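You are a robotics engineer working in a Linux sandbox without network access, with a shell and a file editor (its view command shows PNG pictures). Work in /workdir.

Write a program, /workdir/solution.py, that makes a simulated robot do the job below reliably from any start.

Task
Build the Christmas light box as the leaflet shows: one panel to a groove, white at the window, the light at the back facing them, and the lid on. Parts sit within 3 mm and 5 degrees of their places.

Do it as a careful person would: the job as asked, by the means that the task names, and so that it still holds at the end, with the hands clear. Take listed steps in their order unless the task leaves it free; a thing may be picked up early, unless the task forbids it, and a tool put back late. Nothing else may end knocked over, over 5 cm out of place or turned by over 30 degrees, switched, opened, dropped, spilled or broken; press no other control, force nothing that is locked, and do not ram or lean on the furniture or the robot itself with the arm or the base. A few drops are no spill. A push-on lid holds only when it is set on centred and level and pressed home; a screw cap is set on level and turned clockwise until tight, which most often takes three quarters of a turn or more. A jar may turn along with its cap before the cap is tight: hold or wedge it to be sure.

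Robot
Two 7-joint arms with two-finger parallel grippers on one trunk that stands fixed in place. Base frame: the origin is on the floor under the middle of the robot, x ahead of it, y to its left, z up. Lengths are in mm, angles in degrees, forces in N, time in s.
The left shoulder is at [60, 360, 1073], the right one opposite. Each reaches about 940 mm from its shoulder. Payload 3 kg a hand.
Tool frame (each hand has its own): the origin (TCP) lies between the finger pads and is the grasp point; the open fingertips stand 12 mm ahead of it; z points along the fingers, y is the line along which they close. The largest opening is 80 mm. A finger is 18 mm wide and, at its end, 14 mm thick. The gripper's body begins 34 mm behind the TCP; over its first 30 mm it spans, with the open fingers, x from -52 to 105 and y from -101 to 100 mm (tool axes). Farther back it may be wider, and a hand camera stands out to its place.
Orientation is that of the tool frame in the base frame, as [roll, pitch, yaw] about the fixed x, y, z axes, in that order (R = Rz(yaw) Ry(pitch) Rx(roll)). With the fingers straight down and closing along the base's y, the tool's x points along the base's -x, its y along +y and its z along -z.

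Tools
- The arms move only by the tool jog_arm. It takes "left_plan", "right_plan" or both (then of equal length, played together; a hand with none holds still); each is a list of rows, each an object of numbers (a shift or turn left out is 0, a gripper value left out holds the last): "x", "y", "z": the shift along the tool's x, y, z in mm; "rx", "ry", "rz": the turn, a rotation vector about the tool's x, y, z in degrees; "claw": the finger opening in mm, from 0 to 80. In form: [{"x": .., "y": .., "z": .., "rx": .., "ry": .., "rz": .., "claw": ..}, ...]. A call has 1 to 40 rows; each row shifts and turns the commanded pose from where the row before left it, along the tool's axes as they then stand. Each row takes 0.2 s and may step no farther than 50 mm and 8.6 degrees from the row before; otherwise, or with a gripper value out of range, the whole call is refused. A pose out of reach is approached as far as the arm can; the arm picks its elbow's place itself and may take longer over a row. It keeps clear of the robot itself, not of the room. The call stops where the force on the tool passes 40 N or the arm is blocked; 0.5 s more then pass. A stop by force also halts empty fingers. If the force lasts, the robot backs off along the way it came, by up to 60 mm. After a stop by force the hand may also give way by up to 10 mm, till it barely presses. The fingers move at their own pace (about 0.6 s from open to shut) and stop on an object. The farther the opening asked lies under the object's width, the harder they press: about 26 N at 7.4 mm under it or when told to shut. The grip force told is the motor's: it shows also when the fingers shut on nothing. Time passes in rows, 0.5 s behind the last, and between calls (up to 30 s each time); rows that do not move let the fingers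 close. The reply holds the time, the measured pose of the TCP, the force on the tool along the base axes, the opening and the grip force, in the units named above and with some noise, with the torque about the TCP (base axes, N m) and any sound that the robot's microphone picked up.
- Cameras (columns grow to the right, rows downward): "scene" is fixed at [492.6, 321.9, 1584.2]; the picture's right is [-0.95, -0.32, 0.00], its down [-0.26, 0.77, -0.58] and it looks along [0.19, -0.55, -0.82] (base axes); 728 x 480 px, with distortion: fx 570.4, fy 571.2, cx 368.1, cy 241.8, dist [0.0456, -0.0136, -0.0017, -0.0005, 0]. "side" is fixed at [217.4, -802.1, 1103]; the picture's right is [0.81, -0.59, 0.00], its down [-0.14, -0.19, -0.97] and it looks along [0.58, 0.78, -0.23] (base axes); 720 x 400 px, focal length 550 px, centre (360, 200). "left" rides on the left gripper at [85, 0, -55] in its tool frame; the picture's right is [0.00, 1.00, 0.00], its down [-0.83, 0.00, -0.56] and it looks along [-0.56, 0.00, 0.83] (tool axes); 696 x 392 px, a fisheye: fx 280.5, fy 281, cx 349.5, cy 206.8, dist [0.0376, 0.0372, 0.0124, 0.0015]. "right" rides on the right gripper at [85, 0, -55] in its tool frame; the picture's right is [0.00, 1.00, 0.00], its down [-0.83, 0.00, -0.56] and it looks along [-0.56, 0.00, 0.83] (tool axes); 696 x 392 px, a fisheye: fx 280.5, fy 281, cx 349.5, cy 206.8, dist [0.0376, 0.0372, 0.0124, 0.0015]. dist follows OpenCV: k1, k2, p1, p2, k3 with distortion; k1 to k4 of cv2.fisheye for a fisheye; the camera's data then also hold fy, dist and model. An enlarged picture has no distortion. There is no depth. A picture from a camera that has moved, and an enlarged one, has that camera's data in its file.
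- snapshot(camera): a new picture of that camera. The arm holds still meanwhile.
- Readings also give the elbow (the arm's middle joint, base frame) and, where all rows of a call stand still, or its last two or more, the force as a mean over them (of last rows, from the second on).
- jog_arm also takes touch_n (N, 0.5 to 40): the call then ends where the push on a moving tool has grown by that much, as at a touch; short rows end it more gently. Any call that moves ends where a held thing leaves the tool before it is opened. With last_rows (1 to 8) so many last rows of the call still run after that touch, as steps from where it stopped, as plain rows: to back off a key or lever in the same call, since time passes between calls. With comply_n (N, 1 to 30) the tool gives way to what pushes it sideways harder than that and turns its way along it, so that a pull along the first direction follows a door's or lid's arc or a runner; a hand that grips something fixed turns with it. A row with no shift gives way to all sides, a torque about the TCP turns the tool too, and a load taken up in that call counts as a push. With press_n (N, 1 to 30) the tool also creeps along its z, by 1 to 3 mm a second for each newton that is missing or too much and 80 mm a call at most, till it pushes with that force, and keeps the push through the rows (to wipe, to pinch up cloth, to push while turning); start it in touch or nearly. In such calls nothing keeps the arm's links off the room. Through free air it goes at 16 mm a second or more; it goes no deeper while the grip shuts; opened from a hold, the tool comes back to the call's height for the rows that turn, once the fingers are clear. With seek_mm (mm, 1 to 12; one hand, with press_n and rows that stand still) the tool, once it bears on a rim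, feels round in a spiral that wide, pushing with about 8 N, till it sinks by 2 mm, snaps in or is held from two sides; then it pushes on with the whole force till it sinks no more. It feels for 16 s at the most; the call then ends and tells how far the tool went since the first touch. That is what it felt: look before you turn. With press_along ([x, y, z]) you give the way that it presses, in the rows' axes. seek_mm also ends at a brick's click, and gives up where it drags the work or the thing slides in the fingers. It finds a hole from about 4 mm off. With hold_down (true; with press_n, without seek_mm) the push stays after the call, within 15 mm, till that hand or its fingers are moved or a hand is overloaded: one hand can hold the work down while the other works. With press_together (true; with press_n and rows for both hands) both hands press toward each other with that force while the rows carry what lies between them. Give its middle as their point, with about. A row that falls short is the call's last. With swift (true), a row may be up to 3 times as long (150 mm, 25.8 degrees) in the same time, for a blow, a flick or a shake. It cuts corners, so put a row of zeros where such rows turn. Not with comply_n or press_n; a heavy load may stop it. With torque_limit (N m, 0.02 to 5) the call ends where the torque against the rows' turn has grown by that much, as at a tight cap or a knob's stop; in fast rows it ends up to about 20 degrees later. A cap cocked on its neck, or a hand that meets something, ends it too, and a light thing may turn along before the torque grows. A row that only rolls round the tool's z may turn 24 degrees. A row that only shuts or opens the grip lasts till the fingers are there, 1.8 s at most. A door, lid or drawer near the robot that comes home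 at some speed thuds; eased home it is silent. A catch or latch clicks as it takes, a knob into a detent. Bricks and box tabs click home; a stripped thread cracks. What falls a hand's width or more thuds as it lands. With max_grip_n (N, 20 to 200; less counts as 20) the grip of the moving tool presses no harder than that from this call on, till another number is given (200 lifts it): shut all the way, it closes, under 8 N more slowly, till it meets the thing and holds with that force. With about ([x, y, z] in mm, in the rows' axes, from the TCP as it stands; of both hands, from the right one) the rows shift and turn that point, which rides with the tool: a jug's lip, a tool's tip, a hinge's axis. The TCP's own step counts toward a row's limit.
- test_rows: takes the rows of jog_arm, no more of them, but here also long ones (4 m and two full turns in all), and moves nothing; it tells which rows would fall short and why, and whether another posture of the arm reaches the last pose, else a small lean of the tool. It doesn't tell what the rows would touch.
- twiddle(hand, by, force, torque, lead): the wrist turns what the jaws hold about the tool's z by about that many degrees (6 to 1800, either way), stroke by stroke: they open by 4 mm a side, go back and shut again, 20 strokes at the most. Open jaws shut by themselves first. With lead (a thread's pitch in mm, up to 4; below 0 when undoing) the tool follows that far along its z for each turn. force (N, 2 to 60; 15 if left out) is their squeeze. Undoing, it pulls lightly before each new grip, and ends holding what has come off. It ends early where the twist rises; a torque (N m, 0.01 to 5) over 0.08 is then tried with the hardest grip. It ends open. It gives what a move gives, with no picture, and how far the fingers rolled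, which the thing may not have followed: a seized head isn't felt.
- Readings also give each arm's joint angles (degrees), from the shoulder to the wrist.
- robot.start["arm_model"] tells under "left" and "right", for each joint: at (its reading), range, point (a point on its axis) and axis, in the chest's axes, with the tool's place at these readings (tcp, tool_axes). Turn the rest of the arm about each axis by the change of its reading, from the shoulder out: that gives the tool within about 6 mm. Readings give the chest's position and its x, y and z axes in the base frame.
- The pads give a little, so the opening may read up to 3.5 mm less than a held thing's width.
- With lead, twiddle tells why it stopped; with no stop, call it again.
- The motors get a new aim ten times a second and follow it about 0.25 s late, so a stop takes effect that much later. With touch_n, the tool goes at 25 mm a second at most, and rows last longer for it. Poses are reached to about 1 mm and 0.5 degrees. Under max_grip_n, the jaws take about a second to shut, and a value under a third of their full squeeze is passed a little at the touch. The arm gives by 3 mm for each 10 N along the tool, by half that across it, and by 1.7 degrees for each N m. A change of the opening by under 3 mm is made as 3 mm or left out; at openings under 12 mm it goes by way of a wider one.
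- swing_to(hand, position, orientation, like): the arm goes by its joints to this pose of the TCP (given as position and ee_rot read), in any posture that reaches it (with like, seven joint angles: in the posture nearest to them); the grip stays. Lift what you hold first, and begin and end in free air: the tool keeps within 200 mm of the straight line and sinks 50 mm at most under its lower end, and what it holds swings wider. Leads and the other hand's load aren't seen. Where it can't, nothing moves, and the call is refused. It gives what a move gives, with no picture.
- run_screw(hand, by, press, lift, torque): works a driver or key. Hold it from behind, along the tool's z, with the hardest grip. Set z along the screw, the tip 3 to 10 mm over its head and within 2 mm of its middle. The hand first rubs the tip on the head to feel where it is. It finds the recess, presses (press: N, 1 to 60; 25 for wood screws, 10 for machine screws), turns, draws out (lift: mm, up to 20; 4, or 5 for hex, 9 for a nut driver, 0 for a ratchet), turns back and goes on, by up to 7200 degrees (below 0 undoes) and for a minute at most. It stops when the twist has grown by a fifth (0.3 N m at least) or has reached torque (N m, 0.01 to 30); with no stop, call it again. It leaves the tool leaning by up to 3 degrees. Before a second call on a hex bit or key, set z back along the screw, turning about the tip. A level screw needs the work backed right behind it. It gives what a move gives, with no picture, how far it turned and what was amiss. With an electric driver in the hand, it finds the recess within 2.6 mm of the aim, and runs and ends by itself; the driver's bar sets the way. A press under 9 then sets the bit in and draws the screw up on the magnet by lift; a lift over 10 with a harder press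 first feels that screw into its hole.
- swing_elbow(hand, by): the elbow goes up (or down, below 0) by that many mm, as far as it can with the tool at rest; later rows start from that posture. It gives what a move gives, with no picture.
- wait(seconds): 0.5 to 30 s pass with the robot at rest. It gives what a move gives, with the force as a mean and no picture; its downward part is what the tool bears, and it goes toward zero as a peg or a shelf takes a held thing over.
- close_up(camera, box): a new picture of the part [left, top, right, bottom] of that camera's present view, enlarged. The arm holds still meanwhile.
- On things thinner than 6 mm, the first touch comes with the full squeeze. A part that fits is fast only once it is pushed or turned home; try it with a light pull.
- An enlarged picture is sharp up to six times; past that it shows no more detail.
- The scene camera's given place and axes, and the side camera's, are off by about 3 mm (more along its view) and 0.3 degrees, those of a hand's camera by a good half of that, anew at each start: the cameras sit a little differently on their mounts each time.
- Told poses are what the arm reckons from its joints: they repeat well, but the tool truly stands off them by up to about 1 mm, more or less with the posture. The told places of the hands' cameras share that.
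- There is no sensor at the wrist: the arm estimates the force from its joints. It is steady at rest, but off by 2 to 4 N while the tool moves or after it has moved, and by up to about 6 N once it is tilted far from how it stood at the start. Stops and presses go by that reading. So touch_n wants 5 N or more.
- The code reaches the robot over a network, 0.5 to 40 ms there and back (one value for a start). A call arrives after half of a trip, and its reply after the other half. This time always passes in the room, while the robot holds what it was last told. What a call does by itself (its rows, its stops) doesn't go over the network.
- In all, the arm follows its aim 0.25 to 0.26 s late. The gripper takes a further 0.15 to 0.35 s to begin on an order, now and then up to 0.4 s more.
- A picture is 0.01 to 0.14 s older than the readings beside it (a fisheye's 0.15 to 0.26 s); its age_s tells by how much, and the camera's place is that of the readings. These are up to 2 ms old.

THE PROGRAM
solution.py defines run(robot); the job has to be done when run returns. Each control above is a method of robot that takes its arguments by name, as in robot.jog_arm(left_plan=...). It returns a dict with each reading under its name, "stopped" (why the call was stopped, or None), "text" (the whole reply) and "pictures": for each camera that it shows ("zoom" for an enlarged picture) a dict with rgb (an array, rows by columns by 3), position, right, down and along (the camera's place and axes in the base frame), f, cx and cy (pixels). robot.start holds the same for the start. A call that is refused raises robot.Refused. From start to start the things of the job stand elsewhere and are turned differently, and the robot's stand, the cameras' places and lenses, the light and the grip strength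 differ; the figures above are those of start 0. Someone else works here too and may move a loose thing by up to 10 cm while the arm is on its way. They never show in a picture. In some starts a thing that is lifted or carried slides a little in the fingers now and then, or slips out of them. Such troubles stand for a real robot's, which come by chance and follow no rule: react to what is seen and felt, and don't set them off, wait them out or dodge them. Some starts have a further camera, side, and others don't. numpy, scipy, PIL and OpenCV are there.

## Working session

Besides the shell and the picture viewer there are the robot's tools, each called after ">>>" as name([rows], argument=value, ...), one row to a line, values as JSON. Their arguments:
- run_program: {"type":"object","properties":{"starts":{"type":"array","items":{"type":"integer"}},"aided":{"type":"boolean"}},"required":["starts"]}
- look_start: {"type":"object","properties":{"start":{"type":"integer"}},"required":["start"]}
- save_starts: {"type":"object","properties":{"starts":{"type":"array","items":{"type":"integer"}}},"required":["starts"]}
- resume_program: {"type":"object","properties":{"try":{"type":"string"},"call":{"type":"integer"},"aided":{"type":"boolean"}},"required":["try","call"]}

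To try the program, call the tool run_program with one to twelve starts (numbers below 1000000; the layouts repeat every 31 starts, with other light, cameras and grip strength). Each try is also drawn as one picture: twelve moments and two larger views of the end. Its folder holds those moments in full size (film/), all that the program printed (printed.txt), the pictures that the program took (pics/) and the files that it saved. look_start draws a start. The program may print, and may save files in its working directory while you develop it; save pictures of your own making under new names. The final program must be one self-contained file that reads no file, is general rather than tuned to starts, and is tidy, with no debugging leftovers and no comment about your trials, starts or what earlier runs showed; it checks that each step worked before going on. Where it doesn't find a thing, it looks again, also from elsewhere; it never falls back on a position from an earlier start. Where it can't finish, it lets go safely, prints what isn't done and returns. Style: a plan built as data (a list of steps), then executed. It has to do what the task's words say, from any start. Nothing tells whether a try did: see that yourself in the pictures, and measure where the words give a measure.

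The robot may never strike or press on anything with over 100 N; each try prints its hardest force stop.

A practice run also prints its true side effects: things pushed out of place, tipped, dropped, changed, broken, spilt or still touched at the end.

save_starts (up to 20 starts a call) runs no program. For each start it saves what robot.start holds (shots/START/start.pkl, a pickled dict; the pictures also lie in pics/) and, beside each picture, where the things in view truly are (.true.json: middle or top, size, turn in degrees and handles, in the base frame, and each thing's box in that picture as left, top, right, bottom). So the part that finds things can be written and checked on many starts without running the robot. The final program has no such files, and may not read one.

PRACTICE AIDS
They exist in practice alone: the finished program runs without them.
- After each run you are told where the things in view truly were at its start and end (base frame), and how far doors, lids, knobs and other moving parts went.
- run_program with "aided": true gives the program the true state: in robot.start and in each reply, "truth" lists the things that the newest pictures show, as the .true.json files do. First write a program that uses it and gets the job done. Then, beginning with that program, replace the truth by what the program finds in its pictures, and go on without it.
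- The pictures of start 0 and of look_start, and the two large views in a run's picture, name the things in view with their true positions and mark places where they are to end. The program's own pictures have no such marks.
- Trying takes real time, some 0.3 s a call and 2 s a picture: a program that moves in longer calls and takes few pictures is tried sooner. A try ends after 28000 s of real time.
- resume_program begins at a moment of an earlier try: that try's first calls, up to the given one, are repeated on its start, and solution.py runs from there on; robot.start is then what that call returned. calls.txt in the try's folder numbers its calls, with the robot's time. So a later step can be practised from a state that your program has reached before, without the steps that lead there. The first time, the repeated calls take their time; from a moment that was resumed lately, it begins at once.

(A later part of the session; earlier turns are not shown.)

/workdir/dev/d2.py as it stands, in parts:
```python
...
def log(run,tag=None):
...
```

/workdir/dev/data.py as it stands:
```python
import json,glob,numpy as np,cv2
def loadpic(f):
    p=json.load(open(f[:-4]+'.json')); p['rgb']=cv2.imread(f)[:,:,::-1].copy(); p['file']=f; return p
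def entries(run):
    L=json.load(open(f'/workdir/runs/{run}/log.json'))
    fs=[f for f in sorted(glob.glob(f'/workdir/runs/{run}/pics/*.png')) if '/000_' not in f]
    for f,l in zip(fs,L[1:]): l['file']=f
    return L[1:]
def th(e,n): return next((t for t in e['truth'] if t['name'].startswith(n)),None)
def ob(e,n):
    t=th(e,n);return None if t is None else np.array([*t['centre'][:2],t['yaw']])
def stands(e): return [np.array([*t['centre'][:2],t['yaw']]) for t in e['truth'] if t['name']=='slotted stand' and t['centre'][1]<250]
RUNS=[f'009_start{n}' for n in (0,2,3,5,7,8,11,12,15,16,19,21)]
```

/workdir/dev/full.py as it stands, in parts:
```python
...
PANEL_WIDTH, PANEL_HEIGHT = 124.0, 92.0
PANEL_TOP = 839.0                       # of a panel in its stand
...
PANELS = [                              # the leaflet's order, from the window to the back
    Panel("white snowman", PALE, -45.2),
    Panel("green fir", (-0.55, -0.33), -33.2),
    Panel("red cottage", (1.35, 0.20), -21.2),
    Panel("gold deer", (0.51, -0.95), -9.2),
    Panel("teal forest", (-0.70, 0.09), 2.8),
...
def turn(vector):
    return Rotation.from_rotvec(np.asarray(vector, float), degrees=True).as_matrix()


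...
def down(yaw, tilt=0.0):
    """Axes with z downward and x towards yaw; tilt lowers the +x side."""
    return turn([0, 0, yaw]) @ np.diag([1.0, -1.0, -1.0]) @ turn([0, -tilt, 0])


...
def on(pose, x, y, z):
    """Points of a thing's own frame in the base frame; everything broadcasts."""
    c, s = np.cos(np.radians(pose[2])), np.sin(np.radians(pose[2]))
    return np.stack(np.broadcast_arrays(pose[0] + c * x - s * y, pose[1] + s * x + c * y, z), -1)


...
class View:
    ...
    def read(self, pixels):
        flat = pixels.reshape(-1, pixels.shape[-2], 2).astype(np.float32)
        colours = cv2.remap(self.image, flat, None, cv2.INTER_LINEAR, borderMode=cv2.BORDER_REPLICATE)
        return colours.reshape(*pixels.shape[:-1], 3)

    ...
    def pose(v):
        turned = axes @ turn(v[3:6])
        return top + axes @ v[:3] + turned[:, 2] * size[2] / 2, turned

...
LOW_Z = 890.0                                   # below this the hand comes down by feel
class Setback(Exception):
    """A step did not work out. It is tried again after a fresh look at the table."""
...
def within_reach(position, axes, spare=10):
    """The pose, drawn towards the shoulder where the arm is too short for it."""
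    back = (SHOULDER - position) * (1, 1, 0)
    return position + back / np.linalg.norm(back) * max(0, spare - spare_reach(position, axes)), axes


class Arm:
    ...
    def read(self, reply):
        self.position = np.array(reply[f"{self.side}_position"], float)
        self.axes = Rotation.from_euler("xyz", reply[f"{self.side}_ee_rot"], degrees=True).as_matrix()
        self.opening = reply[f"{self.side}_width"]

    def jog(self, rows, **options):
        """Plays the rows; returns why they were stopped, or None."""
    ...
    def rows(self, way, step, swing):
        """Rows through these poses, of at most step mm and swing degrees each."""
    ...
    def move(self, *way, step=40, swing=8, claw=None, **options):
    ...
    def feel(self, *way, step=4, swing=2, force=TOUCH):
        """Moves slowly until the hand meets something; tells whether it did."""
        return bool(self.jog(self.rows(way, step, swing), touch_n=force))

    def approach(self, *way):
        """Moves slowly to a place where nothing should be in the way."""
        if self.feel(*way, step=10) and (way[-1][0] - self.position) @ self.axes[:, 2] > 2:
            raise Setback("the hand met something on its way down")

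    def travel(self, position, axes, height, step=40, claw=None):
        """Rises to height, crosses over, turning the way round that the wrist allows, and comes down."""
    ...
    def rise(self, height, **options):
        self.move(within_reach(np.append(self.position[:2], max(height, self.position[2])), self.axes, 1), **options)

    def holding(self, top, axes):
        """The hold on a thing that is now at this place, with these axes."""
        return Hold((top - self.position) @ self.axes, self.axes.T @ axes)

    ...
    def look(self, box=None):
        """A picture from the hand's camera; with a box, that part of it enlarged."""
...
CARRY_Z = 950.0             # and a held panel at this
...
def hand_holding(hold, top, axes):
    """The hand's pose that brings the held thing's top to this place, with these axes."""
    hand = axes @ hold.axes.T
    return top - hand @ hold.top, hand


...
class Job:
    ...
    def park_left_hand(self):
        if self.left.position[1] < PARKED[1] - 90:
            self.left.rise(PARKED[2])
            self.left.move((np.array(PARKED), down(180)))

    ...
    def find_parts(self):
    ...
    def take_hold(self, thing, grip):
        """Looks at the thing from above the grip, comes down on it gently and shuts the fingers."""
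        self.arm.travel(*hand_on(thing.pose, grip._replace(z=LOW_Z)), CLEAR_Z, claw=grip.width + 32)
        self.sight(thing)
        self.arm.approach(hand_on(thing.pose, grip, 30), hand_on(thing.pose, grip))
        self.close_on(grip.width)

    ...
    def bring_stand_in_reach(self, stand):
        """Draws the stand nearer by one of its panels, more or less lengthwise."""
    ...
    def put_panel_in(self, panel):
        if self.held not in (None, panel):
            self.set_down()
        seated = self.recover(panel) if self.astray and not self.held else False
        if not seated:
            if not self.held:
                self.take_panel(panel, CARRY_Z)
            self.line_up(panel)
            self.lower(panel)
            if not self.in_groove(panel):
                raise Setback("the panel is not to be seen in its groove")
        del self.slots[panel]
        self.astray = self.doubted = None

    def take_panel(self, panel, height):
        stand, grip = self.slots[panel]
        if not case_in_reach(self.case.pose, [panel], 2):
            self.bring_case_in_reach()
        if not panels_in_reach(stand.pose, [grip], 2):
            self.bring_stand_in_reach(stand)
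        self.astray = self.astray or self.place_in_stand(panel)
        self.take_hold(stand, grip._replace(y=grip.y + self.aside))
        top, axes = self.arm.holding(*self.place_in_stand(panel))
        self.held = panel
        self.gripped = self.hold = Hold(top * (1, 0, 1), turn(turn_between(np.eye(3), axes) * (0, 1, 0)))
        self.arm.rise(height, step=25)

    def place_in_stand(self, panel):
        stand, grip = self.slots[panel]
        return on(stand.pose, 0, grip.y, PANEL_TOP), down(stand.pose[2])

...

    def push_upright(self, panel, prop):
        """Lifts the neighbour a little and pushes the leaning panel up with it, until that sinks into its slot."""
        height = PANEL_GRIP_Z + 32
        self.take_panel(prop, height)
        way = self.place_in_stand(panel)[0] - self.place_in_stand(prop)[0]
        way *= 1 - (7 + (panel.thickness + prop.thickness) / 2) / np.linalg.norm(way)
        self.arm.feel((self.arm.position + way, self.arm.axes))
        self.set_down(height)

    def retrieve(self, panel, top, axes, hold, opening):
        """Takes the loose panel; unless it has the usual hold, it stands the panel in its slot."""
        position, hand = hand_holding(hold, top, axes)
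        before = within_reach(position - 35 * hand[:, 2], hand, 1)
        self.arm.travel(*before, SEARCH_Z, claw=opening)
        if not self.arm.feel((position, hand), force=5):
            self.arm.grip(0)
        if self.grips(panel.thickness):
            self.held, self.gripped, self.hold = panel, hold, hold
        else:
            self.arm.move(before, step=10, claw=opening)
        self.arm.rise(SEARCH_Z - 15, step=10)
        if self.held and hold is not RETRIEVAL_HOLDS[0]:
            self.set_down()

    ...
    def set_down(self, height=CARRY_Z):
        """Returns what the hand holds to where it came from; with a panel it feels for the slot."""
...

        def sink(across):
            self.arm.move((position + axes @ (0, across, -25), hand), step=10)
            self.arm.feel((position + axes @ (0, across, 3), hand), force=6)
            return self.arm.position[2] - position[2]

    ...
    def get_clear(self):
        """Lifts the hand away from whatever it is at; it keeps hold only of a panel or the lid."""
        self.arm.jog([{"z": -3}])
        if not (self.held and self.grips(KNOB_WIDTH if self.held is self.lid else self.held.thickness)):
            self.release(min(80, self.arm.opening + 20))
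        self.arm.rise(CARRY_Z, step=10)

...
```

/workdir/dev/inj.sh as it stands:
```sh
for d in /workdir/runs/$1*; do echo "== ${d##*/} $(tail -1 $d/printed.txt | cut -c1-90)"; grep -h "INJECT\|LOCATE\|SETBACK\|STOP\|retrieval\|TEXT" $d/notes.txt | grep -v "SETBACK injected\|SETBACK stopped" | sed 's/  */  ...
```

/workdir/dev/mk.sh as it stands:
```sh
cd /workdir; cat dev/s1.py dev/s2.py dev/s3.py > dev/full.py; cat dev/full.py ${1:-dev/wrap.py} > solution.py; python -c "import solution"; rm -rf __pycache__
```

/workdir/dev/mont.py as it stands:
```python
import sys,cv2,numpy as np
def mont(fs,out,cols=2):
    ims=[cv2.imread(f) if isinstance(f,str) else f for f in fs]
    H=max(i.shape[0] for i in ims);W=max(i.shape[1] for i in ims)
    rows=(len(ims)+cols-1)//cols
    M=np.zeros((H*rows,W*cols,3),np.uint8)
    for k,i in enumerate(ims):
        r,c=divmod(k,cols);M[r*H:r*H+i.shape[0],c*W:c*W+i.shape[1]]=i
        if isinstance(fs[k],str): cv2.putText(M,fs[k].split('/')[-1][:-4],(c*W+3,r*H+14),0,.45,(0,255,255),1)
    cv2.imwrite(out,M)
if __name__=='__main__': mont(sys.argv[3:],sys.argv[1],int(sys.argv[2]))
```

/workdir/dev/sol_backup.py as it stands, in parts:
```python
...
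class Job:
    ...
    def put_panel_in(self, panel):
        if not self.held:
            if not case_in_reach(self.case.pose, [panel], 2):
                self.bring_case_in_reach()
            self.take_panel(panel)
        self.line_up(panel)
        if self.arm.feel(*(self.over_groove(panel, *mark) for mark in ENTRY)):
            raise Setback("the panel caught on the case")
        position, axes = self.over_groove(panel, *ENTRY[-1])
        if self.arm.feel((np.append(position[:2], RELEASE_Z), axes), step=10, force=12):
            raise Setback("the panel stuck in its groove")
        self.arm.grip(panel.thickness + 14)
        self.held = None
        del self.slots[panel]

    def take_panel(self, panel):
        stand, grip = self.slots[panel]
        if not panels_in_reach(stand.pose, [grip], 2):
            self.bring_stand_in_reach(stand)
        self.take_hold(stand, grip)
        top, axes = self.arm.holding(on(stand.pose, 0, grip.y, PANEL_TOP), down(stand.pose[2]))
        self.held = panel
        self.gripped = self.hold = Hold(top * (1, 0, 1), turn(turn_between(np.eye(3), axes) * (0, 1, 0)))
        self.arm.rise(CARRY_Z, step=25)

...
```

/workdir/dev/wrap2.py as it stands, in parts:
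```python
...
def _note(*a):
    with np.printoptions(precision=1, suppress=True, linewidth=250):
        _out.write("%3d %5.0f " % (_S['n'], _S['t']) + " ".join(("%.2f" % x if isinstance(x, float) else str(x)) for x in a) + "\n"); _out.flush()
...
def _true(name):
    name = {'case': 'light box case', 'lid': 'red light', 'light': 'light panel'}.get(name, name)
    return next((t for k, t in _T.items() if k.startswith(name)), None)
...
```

```bash
cd /workdir; for s in 403 422 440; do echo == $s; grep -h "INJECT\|LOCATE\|SETBACK\|STOP\|retrieval\|TEXT" runs/031_start$s/notes.txt | grep -v "SETBACK injected" | sed 's/  */ /g; s/stopped in row.*hand): //' | cut -c1-150 | head -$([ $s = 403 ] && echo 12 || echo 7); done
```

```text
== 403
 31 49 INJECT tip white snowman 1.00
 56 85 LOCATE white [620.7 40.5 788.1] [-50.9 -1.1 -0.5] 0.70 err [ 3.2 0.3 -3.1] true [619.0, 44.0, 786.0] tilt 52
 64 105 STOP the held thing left the tool; the commanded pose is now the measured one [652.3, 37.4, 865.0] [-0.2, 0.5, -1.4] 0.00
 64 105 SETBACK the hand met something on its way down
 89 143 LOCATE white [584.2 47.1 794.1] [ 3.9 -0.2 0. ] 0.37 err [ 1.4 -2.6 -0.9] true [582.0, 49.0, 793.0] tilt 4
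123 189 INJECT tip green fir -1.00
148 224 LOCATE green [ 684.6 -340.2 786.1] [49.1 -1. 0.5] 0.20 err [ 2.5 -2.4 2.5] true [681.0, -338.0, 786.0] tilt 52
158 248 STOP the force on the tool changed by as much as was asked; the commanded pose now l [653.8, -342.2, 844.8] [-1.8, -0.4, -0.7] 2.00
160 251 STOP the force on the tool changed by as much as was asked; the commanded pose now l [650.8, -342.3, 844.8] [-2.3, -0.2, -0.7] 2.00
162 253 STOP the force on the tool changed by as much as was asked; the commanded pose now l [655.8, -342.1, 846.7] [-0.3, -0.6, -1.6] 2.00
164 256 STOP the force on the tool changed by as much as was asked; the commanded pose now l [648.1, -342.6, 844.8] [-0.6, -0.2, -1.6] 2.00
166 259 STOP the force on the tool changed by as much as was asked; the commanded pose now l [657.4, -342.1, 846.7] [0.5, -0.2, -1.9] 2.00
== 422
 80 115 INJECT tip green fir 1.00
105 150 LOCATE green [ 810.8 -345.1 796.4] [-39.9 -0.1 -0. ] 0.74 err [-0.1 2.4 -1.1] true [812.0, -345.0, 794.0] tilt 43
109 164 SETBACK the fingers closed to 18.6 mm, not on the 10.0 mm expected
112 169 SETBACK the hand did not get to its place
137 204 LOCATE green [ 837.9 -340.4 806.5] [-2.8 -0.3 -0. ] 0.71 err [ 0.4 0.3 -1.5] true [838.0, -340.0, 805.0] tilt 3
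137 204 retrieval (array([-1.6, 0. , -8.9]), array([ 0., 10., 0.]), 28.0)
149 233 SETBACK the fingers closed to 0.0 mm, not on the 2.0 mm expected
== 440
 72 115 INJECT tip green fir 1.00
 97 150 LOCATE green [ 792.8 -374. 788.9] [-45. 0.1 0. ] 0.73 err [ 0.9 -0.7 -0.6] true [792.0, -373.0, 789.0] tilt 47
101 164 SETBACK the fingers closed to 13.5 mm, not on the 10.0 mm expected
126 202 LOCATE green [ 793.7 -373.9 787.7] [-42.9 -0.1 -0.1] 0.72 err [ 0.9 -2.1 1.1] true [793.0, -373.0, 790.0] tilt 45
130 216 SETBACK the fingers closed to 15.1 mm, not on the 10.0 mm expected
155 253 LOCATE green [ 793.5 -374.4 789.9] [-42. -0.1 -0. ] 0.72 err [ 1.3 -0.5 -0.3] true [793.0, -373.0, 790.0] tilt 44
159 267 SETBACK the fingers closed to 15.1 mm, not on the 10.0 mm expected
```

```bash
cd /workdir; ls runs/031_start403/film; sed -n '/INJECT tip green/,$p' runs/031_start403/notes.txt | cut -c1-170 | head -16; cat > dev/t39.py <<'E'
import sys;sys.path.insert(0,'/workdir/dev')
from d2 import *
L=log('031_start403')
A=[e['file'] for e in L if e['tag']=='look' and 138<=e['call']<=185];print(A)
mont([cv2.resize(cv2.imread(f)[20:330,170:530],None,fx=1.1,fy=1.1) for f in (A[1],A[3],A[5],A[7])],'/workdir/w/a.png',4)
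E
python dev/t39.py
```

```text
00_0s.png
01_41s.png
02_76s.png
03_116s.png
04_153s.png
05_214s.png
06_270s.png
07_373s.png
08_473s.png
09_656s.png
10_768s.png
11_892s.png
123   189 INJECT tip green fir -1.00
123   189 SETBACK injected
148   224   LOCATE green [ 684.6 -340.2  786.1] [49.1 -1.   0.5] 0.20 err [ 2.5 -2.4  2.5] true [681.0, -338.0, 786.0] tilt 52
150   229   track right stand [ 686.  -340.2  -86. ] moved [2.  3.5 0. ] err [ 3.  -0.2 -0. ] dz 1.9 0.91
158   248 STOP stopped in row 6 (right hand): the force on the tool changed by as much as was asked; the commanded pose now l [653.8, -342.2, 844.8] [-1.8, -0.4, -0.7] 2.
160   251 STOP stopped in row 6 (right hand): the force on the tool changed by as much as was asked; the commanded pose now l [650.8, -342.3, 844.8] [-2.3, -0.2, -0.7] 2.
162   253 STOP stopped in row 6 (right hand): the force on the tool changed by as much as was asked; the commanded pose now l [655.8, -342.1, 846.7] [-0.3, -0.6, -1.6] 2.
164   256 STOP stopped in row 5 (right hand): the force on the tool changed by as much as was asked; the commanded pose now l [648.1, -342.6, 844.8] [-0.6, -0.2, -1.6] 2.
166   259 STOP stopped in row 5 (right hand): the force on the tool changed by as much as was asked; the commanded pose now l [657.4, -342.1, 846.7] [0.5, -0.2, -1.9] 2.0
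168   262 STOP stopped in row 5 (right hand): the force on the tool changed by as much as was asked; the commanded pose now l [653.2, -343.3, 844.6] [0.9, 0.7, -1.8] 2.00
171   264   track right stand [ 680.6 -341.3  -86.5] moved [-5.4 -1.1 -0.5] err [ 3.6 -1.3 -0.5] dz 0.9 0.96
173   269 SETBACK the fingers closed to 0.0 mm, not on the 2.0 mm expected
198   306   LOCATE green [ 702.4 -339.7  757.9] [-88.7  -0.2  -0.2] 0.43 err [ 2.7 -3.1 -0. ] true [702.0, -337.0, 761.0] tilt 90
198   306   retrieval None
200   312   track case [ 821.4 -155.9 -130.3] moved [ 1.7  1.3 -0.1] err [ 3.4 -2.9 -0.3] dz 1.7 0.95
200   312   filling 0.00 true [215.5  62.6 -30. ] tilt 90
['/workdir/runs/031_start403/pics/163_right.png', '/workdir/runs/031_start403/pics/166_right.png', '/workdir/runs/031_start403/pics/168_right.png', '/workdir/runs/031_start403/pics/170_right.png', '/workdir/runs/031_start403/pics/172_right.png', '/workdir/runs/031_start403/pics/174_right.png', '/workdir/runs/031_start403/pics/177_right.png', '/workdir/runs/031_start403/pics/200_right.png', '/workdir/runs/031_start403/pics/208_right.png', '/workdir/runs/031_start403/pics/210_right.png', '/workdir/runs/031_start403/pics/212_right.png', '/workdir/runs/031_start403/pics/215_right.png']
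```

View /workdir/w/a.png

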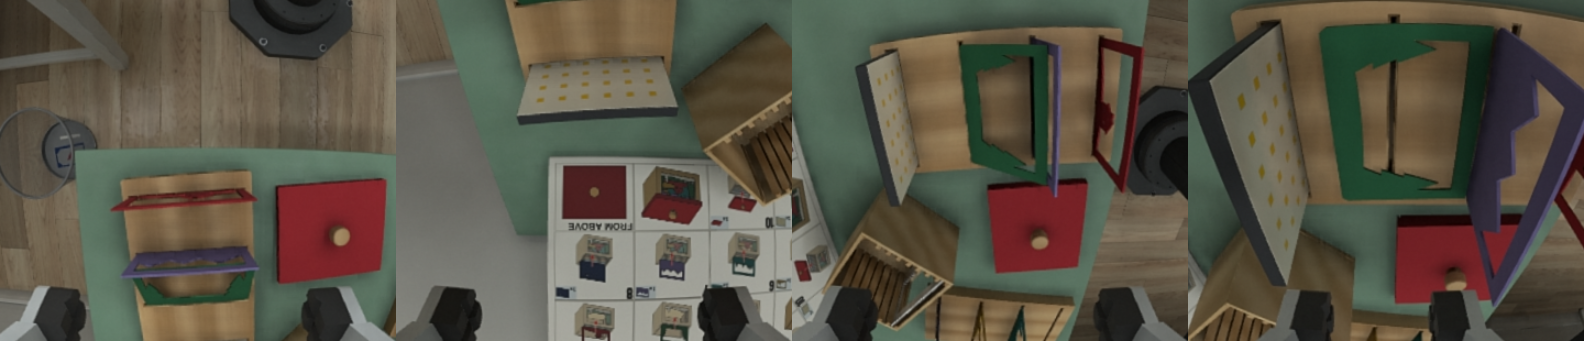

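```bash
cd /workdir; python - <<'E'
def sub(s,a,b,n=1):
    assert s.count(a)==n,(a,s.count(a));return s.replace(a,b)
def cut(s,a,b,new):
    i=s.index(a);j=s.index(b,i);return s[:i]+new+s[j:]
s=open('dev/s3.py').read()
s=sub(s,"self.take_panel(panel, CARRY_Z)","self.take_panel(panel)")
s=sub(s,"def take_panel(self, panel, height):","def take_panel(self, panel):")
s=sub(s,"self.arm.rise(height, step=25)","self.arm.rise(CARRY_Z, step=25)")
s=cut(s,"    def push_upright(","    def retrieve(",'''    def push_upright(self, panel, prop):
        """Takes the neighbour by its very top and pushes the leaning panel up with it, until that sinks into its slot.

        The neighbour rises faster than the edge that leans on it, so that friction helps.
        """
        stand, grip = self.slots[prop]
        self.take_hold(stand, grip._replace(y=grip.y + self.aside, z=PANEL_TOP + 3, tilt=0))
        self.held, self.hold = prop, self.arm.holding(*self.place_in_stand(prop))
        way = self.place_in_stand(panel)[0] - self.place_in_stand(prop)[0]
        way *= 1 - (7 + (panel.thickness + prop.thickness) / 2) / np.linalg.norm(way)
        arc = (0, 17), (0.3, 42), (0.65, 56), (1, 60)
        self.arm.feel(*((self.arm.position + share * way + (0, 0, rise), self.arm.axes) for share, rise in arc))
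        self.set_down(LOW_Z)

''')
s=sub(s,'''        def sink(across):
            self.arm.move((position + axes @ (0, across, -25), hand), step=10)
''','''        def sink(across):
            lifted = np.append(self.arm.position[:2], position[2] + 25)
            self.arm.move((lifted, hand), (position + axes @ (0, across, -25), hand), step=10)
''')
open('dev/s3.py','w').write(s)
s=open('dev/s2.py').read()
s=sub(s,'''        if self.feel(*way, step=10) and (way[-1][0] - self.position) @ self.axes[:, 2] > 2:
            raise Setback("the hand met something on its way down")
''','''        stop = self.feel(*way, step=10)
        if stop and (way[-1][0] - self.position) @ self.axes[:, 2] > 2:
            raise Setback(stop)
''')
s=sub(s,'''tells whether it did."""
        return bool(self.jog(self.rows(way, step, swing), touch_n=force))''','''returns why it stopped early, or None."""
        return self.jog(self.rows(way, step, swing), touch_n=force)''')
open('dev/s2.py','w').write(s)
E
cat > dev/tip.py <<'E'

def _tip(self, panel, side, rng):
    stand, grip = self.slots[panel]; self.take_hold(stand, grip._replace(y=grip.y + self.aside))
    self.hold = self.arm.holding(*self.place_in_stand(panel)); self.arm.rise(848)
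    axes = turn([0, 0, stand.pose[2]]) @ turn([-10 * side, 0, 0]) @ down(0)
    foot = on(stand.pose, rng.uniform(-3, 3), grip.y + side * (rng.uniform(3, 6) + panel.thickness / 2), 763)
    self.arm.move(hand_holding(self.hold, foot - axes[:, 2] * PANEL_HEIGHT, axes), step=5, swing=3)
    self.arm.grip(40); self.arm.rise(900, step=10)
def _tip_run(robot):
    job = Job(robot); arm = job.arm
    rng = np.random.default_rng(int(abs(robot.start['left_position'][0] * 10 + robot.start['right_position'][1] * 70)))
    job.park_left_hand(); job.find_parts()
    def state(stand, *panels):
        arm.travel(*within_reach(on(stand.pose, 0, 0, 1000), down(180)), 950); arm.look(); S = _true(stand.name)
        return [(np.round((np.array(_true(p.name)['centre']) - [*S['centre'][:2], 793]) @ turn([0, 0, stand.pose[2]]) - (0, job.slots[p][1].y, 0)), _true(p.name)['tilt']) for p in panels]
    for stand in job.stands:
        job.bring_stand_in_reach(stand)
        row = sorted((p for p in PANELS if job.slots[p][0] is stand), key=lambda p: job.slots[p][1].y)
        pairs = [(i, j) for i in range(4) for j in (i - 1, i + 1) if 0 <= j < 4]
        for k in rng.permutation(6):
            i, j = pairs[k]; a, b = row[i], row[j]
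            try:
                _tip(job, a, j - i, rng); s0 = state(stand, a, b)
                if 20 < s0[0][1] < 70: job.push_upright(a, b)
            except Setback: job.get_clear(); job.held = None; arm.grip(40)
            s1 = state(stand, a, b); ok = all(abs(s[0][2]) < 2 and s[1] < 10 for s in s1)
            _note('INJECT', 'OK ' if ok else 'BAD', a.name[:5], 'on', b.name[:5], *s0[0], s0[1][1], '->', *s1[0], *s1[1])
            if not ok: break
_run = _tip_run
E
cat dev/wrap.py dev/tip.py > dev/wrap2.py; sh dev/mk.sh dev/wrap2.py; awk 'length>120' dev/full.py
```

```text
(no output)
```

>>> run_program(starts=[403,422,440], aided=true)

```text
start 403: the program ran to its end; ended at 125 s after 71 calls; force stops 0; side effects: none; picture: runs/032_start403/film.png
truly, at the start (base frame, mm): light box case middle [819.0, -153.0, 789.0], turned -130.0 degrees; white snowman panel middle [617.0, 61.0, 793.0], turned -100.0 degrees; green fir panel middle [714.0, -337.0, 793.0], turned -86.0 degrees; red cottage panel middle [582.0, -347.0, 793.0], turned -86.0 degrees; gold deer panel middle [747.0, 38.0, 793.0], turned -100.0 degrees; teal forest panel middle [682.0, 49.0, 793.0], turned -100.0 degrees; purple mountain panel middle [648.0, -342.0, 793.0], turned -86.0 degrees; blue sky panel middle [812.0, 27.0, 793.0], turned -100.0 degrees; light panel middle [782.0, -333.0, 793.0], turned -86.0 degrees; red light box lid middle [631.0, -170.0, 757.0], turned -85.0 degrees; low wall middle [707.0, 675.0, 774.0], turned -90.0 degrees; slotted stand middle [683.0, -340.0, 750.0], turned -86.0 degrees; battery tea light middle [610.0, 300.0, 760.0], turned -90.0 degrees
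truly, at the end (base frame, mm): light box case middle [819.0, -153.0, 789.0], turned -130.0 degrees; white snowman panel middle [588.0, 47.0, 793.0], turned -100.0 degrees; green fir panel middle [683.0, -339.0, 786.0], turned -86.0 degrees; red cottage panel middle [582.0, -347.0, 793.0], turned -86.0 degrees; gold deer panel middle [754.0, 19.0, 794.0], turned -100.0 degrees; teal forest panel middle [646.0, 38.0, 793.0], turned -100.0 degrees; purple mountain panel middle [648.0, -343.0, 793.0], turned -86.0 degrees; blue sky panel middle [783.0, 15.0, 793.0], turned -100.0 degrees; light panel middle [746.0, -335.0, 771.0], turned -86.0 degrees; red light box lid middle [631.0, -170.0, 757.0], turned -85.0 degrees; slotted stand middle [682.0, 32.0, 750.0], turned -100.0 degrees; model lamp post middle [675.0, 230.0, 775.0], turned -90.0 degrees; gold tree middle [745.0, 230.0, 777.0], turned -90.0 degrees; tiny present middle [610.0, 230.0, 754.0], turned -90.0 degrees; red roof middle [840.0, 215.0, 774.0], turned -90.0 degrees; snowman figure middle [680.0, 305.0, 770.0], turned -90.0 degrees

start 422: the program ran to its end; ended at 371 s after 198 calls; force stops 0; side effects: none; picture: runs/032_start422/film.png
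truly, at the start (base frame, mm): light box case middle [795.0, -160.0, 789.0], turned -29.0 degrees; white snowman panel middle [594.0, 79.0, 793.0], turned -105.0 degrees; green fir panel middle [793.0, -349.0, 793.0], turned -79.0 degrees; red cottage panel middle [663.0, -373.0, 793.0], turned -79.0 degrees; gold deer panel middle [722.0, 44.0, 793.0], turned -105.0 degrees; teal forest panel middle [658.0, 62.0, 793.0], turned -105.0 degrees; purple mountain panel middle [728.0, -361.0, 793.0], turned -79.0 degrees; blue sky panel middle [785.0, 27.0, 793.0], turned -105.0 degrees; light panel middle [860.0, -336.0, 793.0], turned -79.0 degrees; red light box lid middle [611.0, -164.0, 757.0], turned -81.0 degrees; tiny present middle [610.0, 230.0, 754.0], turned -90.0 degrees; model lamp post middle [675.0, 230.0, 775.0], turned -90.0 degrees; slotted stand middle [692.0, 52.0, 750.0], turned -105.0 degrees; slotted stand middle [763.0, -354.0, 750.0], turned -79.0 degrees; battery tea light middle [610.0, 300.0, 760.0], turned -90.0 degrees; gold tree middle [745.0, 230.0, 777.0], turned -90.0 degrees
truly, at the end (base frame, mm): light box case middle [795.0, -160.0, 789.0], turned -29.0 degrees; white snowman panel middle [583.0, 80.0, 793.0], turned -105.0 degrees; green fir panel middle [811.0, -343.0, 788.0], turned -79.0 degrees; red cottage panel middle [646.0, -373.0, 793.0], turned -79.0 degrees; gold deer panel middle [744.0, 34.0, 787.0], turned -105.0 degrees; teal forest panel middle [645.0, 64.0, 793.0], turned -105.0 degrees; purple mountain panel middle [713.0, -363.0, 793.0], turned -80.0 degrees; blue sky panel middle [778.0, 27.0, 793.0], turned -105.0 degrees; light panel middle [848.0, -336.0, 793.0], turned -79.0 degrees; red light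 box lid middle [611.0, -164.0, 757.0], turned -81.0 degrees; slotted stand middle [679.0, 54.0, 750.0], turned -105.0 degrees; model lamp post middle [675.0, 230.0, 775.0], turned -90.0 degrees; gold tree middle [745.0, 230.0, 777.0], turned -90.0 degrees; tiny present middle [610.0, 230.0, 754.0], turned -90.0 degrees; red roof middle [840.0, 215.0, 774.0], turned -90.0 degrees; snowman figure middle [680.0, 305.0, 770.0], turned -90.0 degrees

start 440: the program ran to its end; ended at 536 s after 278 calls; force stops 0; side effects: none; picture: runs/032_start440/film.png
truly, at the start (base frame, mm): light box case middle [801.0, -151.0, 789.0], turned 46.0 degrees; white snowman panel middle [613.0, 80.0, 793.0], turned -104.0 degrees; green fir panel middle [758.0, -368.0, 793.0], turned -97.0 degrees; red cottage panel middle [627.0, -353.0, 793.0], turned -97.0 degrees; gold deer panel middle [741.0, 48.0, 793.0], turned -104.0 degrees; teal forest panel middle [677.0, 64.0, 793.0], turned -104.0 degrees; purple mountain panel middle [692.0, -360.0, 793.0], turned -97.0 degrees; blue sky panel middle [805.0, 32.0, 793.0], turned -104.0 degrees; light panel middle [826.0, -376.0, 793.0], turned -97.0 degrees; red light box lid middle [619.0, -167.0, 757.0], turned 73.0 degrees; tiny present middle [610.0, 230.0, 754.0], turned -90.0 degrees; slotted stand middle [711.0, 56.0, 750.0], turned -104.0 degrees; model lamp post middle [675.0, 230.0, 775.0], turned -90.0 degrees; battery tea light middle [610.0, 300.0, 760.0], turned -90.0 degrees; gold tree middle [745.0, 230.0, 777.0], turned -90.0 degrees; snowman figure middle [680.0, 305.0, 770.0], turned -90.0 degrees
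truly, at the end (base frame, mm): light box case middle [801.0, -151.0, 789.0], turned 46.0 degrees; white snowman panel middle [594.0, 70.0, 793.0], turned -104.0 degrees; green fir panel middle [763.0, -368.0, 793.0], turned -97.0 degrees; red cottage panel middle [630.0, -353.0, 793.0], turned -97.0 degrees; gold deer panel middle [726.0, 37.0, 793.0], turned -104.0 degrees; teal forest panel middle [658.0, 54.0, 793.0], turned -104.0 degrees; purple mountain panel middle [695.0, -360.0, 793.0], turned -97.0 degrees; blue sky panel middle [783.0, 23.0, 793.0], turned -104.0 degrees; light panel middle [826.0, -376.0, 793.0], turned -97.0 degrees; red light box lid middle [619.0, -167.0, 757.0], turned 73.0 degrees; slotted stand middle [690.0, 47.0, 750.0], turned -104.0 degrees; model lamp post middle [675.0, 230.0, 775.0], turned -90.0 degrees; gold tree middle [745.0, 230.0, 777.0], turned -90.0 degrees; tiny present middle [610.0, 230.0, 754.0], turned -90.0 degrees; red roof middle [840.0, 215.0, 774.0], turned -90.0 degrees; snowman figure middle [680.0, 305.0, 770.0], turned -90.0 degrees
```

```bash
cd /workdir; sh dev/inj.sh 032
```

```text
== 032_start403 
 31 58 STOP the force on the tool changed by as much as was asked; the commanded pose now l [587.5, -347.0, 841.5] [0.1, 0.1, 0.8] 1.00
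 34 64 INJECT OK purpl on red c [ 2. -34. -6.] 52 6 -> [1. 3. 0.] 3 [-0. -4. 0.] 6
 46 84 INJECT BAD light on green [ -1. -38. -22.] 80 52 -> [ -1. -38. -22.] 80 [ -1. -35. -7.] 52
 65 117 SETBACK the hand did not get to its place
 71 125 INJECT BAD gold on blue [ 1. 40. 1.] 43 6 -> [ 1. 40. 1.] 43 [-0. 3. 0.] 6
== 032_start422 
 41 73 STOP the force on the tool changed by as much as was asked; the commanded pose now l [648.8, -374.1, 842.4] [0.7, -0.9, 1.2] 1.30
 44 78 INJECT OK purpl on red c [ 3. -35. -6.] 52 6 -> [1. 2. 0.] 3 [ 0. -1. 0.] 0
 66 122 INJECT OK green on purpl [ 1. -35. -7.] 52 6 -> [1. 2. 0.] 3 [1. 0. 0.] 0
 85 161 STOP the force on the tool changed by as much as was asked; the commanded pose now l [778.5, -351.4, 842.1] [0.2, -1.0, 1.4] 1.30
 88 166 INJECT OK light on green [ -1. -32. -8.] 53 7 -> [-1. 1. 0.] 0 [-1. -0. 0.] 0
107 206 STOP the force on the tool changed by as much as was asked; the commanded pose now l [778.5, -351.3, 841.5] [0.7, 0.0, 2.1] 1.30
110 211 INJECT OK purpl on green [ 3. 36. -6.] 52 6 -> [ 1. -3. 0.] 4 [-0. -1. 0.] 2
132 255 INJECT OK red c on purpl [-3. 38. -1.] 48 6 -> [-1. -1. 0.] 3 [1. 0. 0.] 0
145 281 STOP the force on the tool changed by as much as was asked; the commanded pose now l [834.7, -340.2, 850.0] [0.5, -1.2, 2.2] 43.00
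151 290 INJECT BAD green on light [-1. 38. 1.] 44 8 -> [-1. 34. -5.] 49 [-1. 6. 0.] 8
178 338 STOP the force on the tool changed by as much as was asked; the commanded pose now l [711.3, 43.4, 841.6] [-0.6, -1.6, 0.7] 1.30
181 343 INJECT OK teal on gold [-1. 35. -7.] 52 6 -> [-1. -2. 0.] 3 [0. 0. 0.] 0
192 363 SETBACK the hand did not get to its place
198 371 INJECT BAD gold on blue [ 2. 35. -6.] 52 6 -> [ 2. 35. -6.] 52 [0. 4. 0.] 6
== 032_start440 
 33 62 STOP the force on the tool changed by as much as was asked; the commanded pose now l [696.4, -362.1, 845.8] [-0.4, -0.8, 0.3] 1.00
 36 67 INJECT OK red c on purpl [ 2. 36. -7.] 52 6 -> [ 0. -3. 0.] 3 [1. 3. 0.] 4
 55 106 STOP the force on the tool changed by as much as was asked; the commanded pose now l [827.7, -376.9, 841.8] [0.7, 1.4, 0.1] 9.60
 58 111 INJECT OK green on light [ 0. 32. -4.] 47 5 -> [-1. -4. 0.] 4 [-1. -0. 0.] 0
 77 150 STOP the force on the tool changed by as much as was asked; the commanded pose now l [630.3, -353.9, 842.1] [-0.4, 0.4, 0.5] 1.30
 80 155 INJECT OK purpl on red c [ -2. -36. -7.] 52 6 -> [-1. 3. 0.] 4 [1. 0. 0.] 0
 99 193 STOP the force on the tool changed by as much as was asked; the commanded pose now l [762.3, -369.2, 854.0] [-0.3, 0.1, -0.7] 1.30
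104 202 INJECT OK light on green [ -1. -33. -8.] 53 7 -> [-0. -0. 0.] 0 [-1. 0. 0.] 0
126 245 INJECT OK purpl on green [-2. 35. -7.] 52 6 -> [-2. -3. 0.] 4 [-0. -5. 0.] 6
148 289 INJECT OK green on purpl [ -1. -35. -7.] 52 6 -> [-1. 2. 0.] 3 [-1. -0. 0.] 0
175 339 STOP the force on the tool changed by as much as was asked; the commanded pose now l [712.4, 39.8, 841.5] [-0.9, -0.2, -1.1] 1.30
178 344 INJECT OK teal on gold [ 1. 35. -7.] 52 6 -> [ 1. -2. 0.] 3 [1. 1. 0.] 0
197 382 STOP the force on the tool changed by as much as was asked; the commanded pose now l [649.3, 58.2, 841.4] [-1.1, 0.2, -0.6] 1.30
200 387 INJECT OK white on teal [ 0. 35. -7.] 52 6 -> [-0. -3. 0.] 4 [-1. -4. 0.] 6
219 425 STOP the force on the tool changed by as much as was asked; the commanded pose now l [585.0, 74.1, 842.8] [-0.1, 0.3, -0.2] 1.30
222 430 INJECT OK teal on white [ -2. -35. -7.] 52 6 -> [-1. 3. 0.] 3 [-1. -0. 0.] 0
244 473 INJECT OK blue on gold [ 2. -34. -6.] 52 6 -> [1. 2. 0.] 2 [-0. 1. 0.] 0
263 511 STOP the force on the tool changed by as much as was asked; the commanded pose now l [649.9, 56.8, 842.4] [0.5, 0.1, 1.1] 1.30
266 516 INJECT OK gold on teal [ -0. -35. -7.] 52 6 -> [-0. 2. 0.] 3 [-1. 1. 0.] 0
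278 536 INJECT OK gold on blue [1. 4. 0.] 6 5 -> [1. 4. 0.] 6 [ 1. -3. 0.] 5
```

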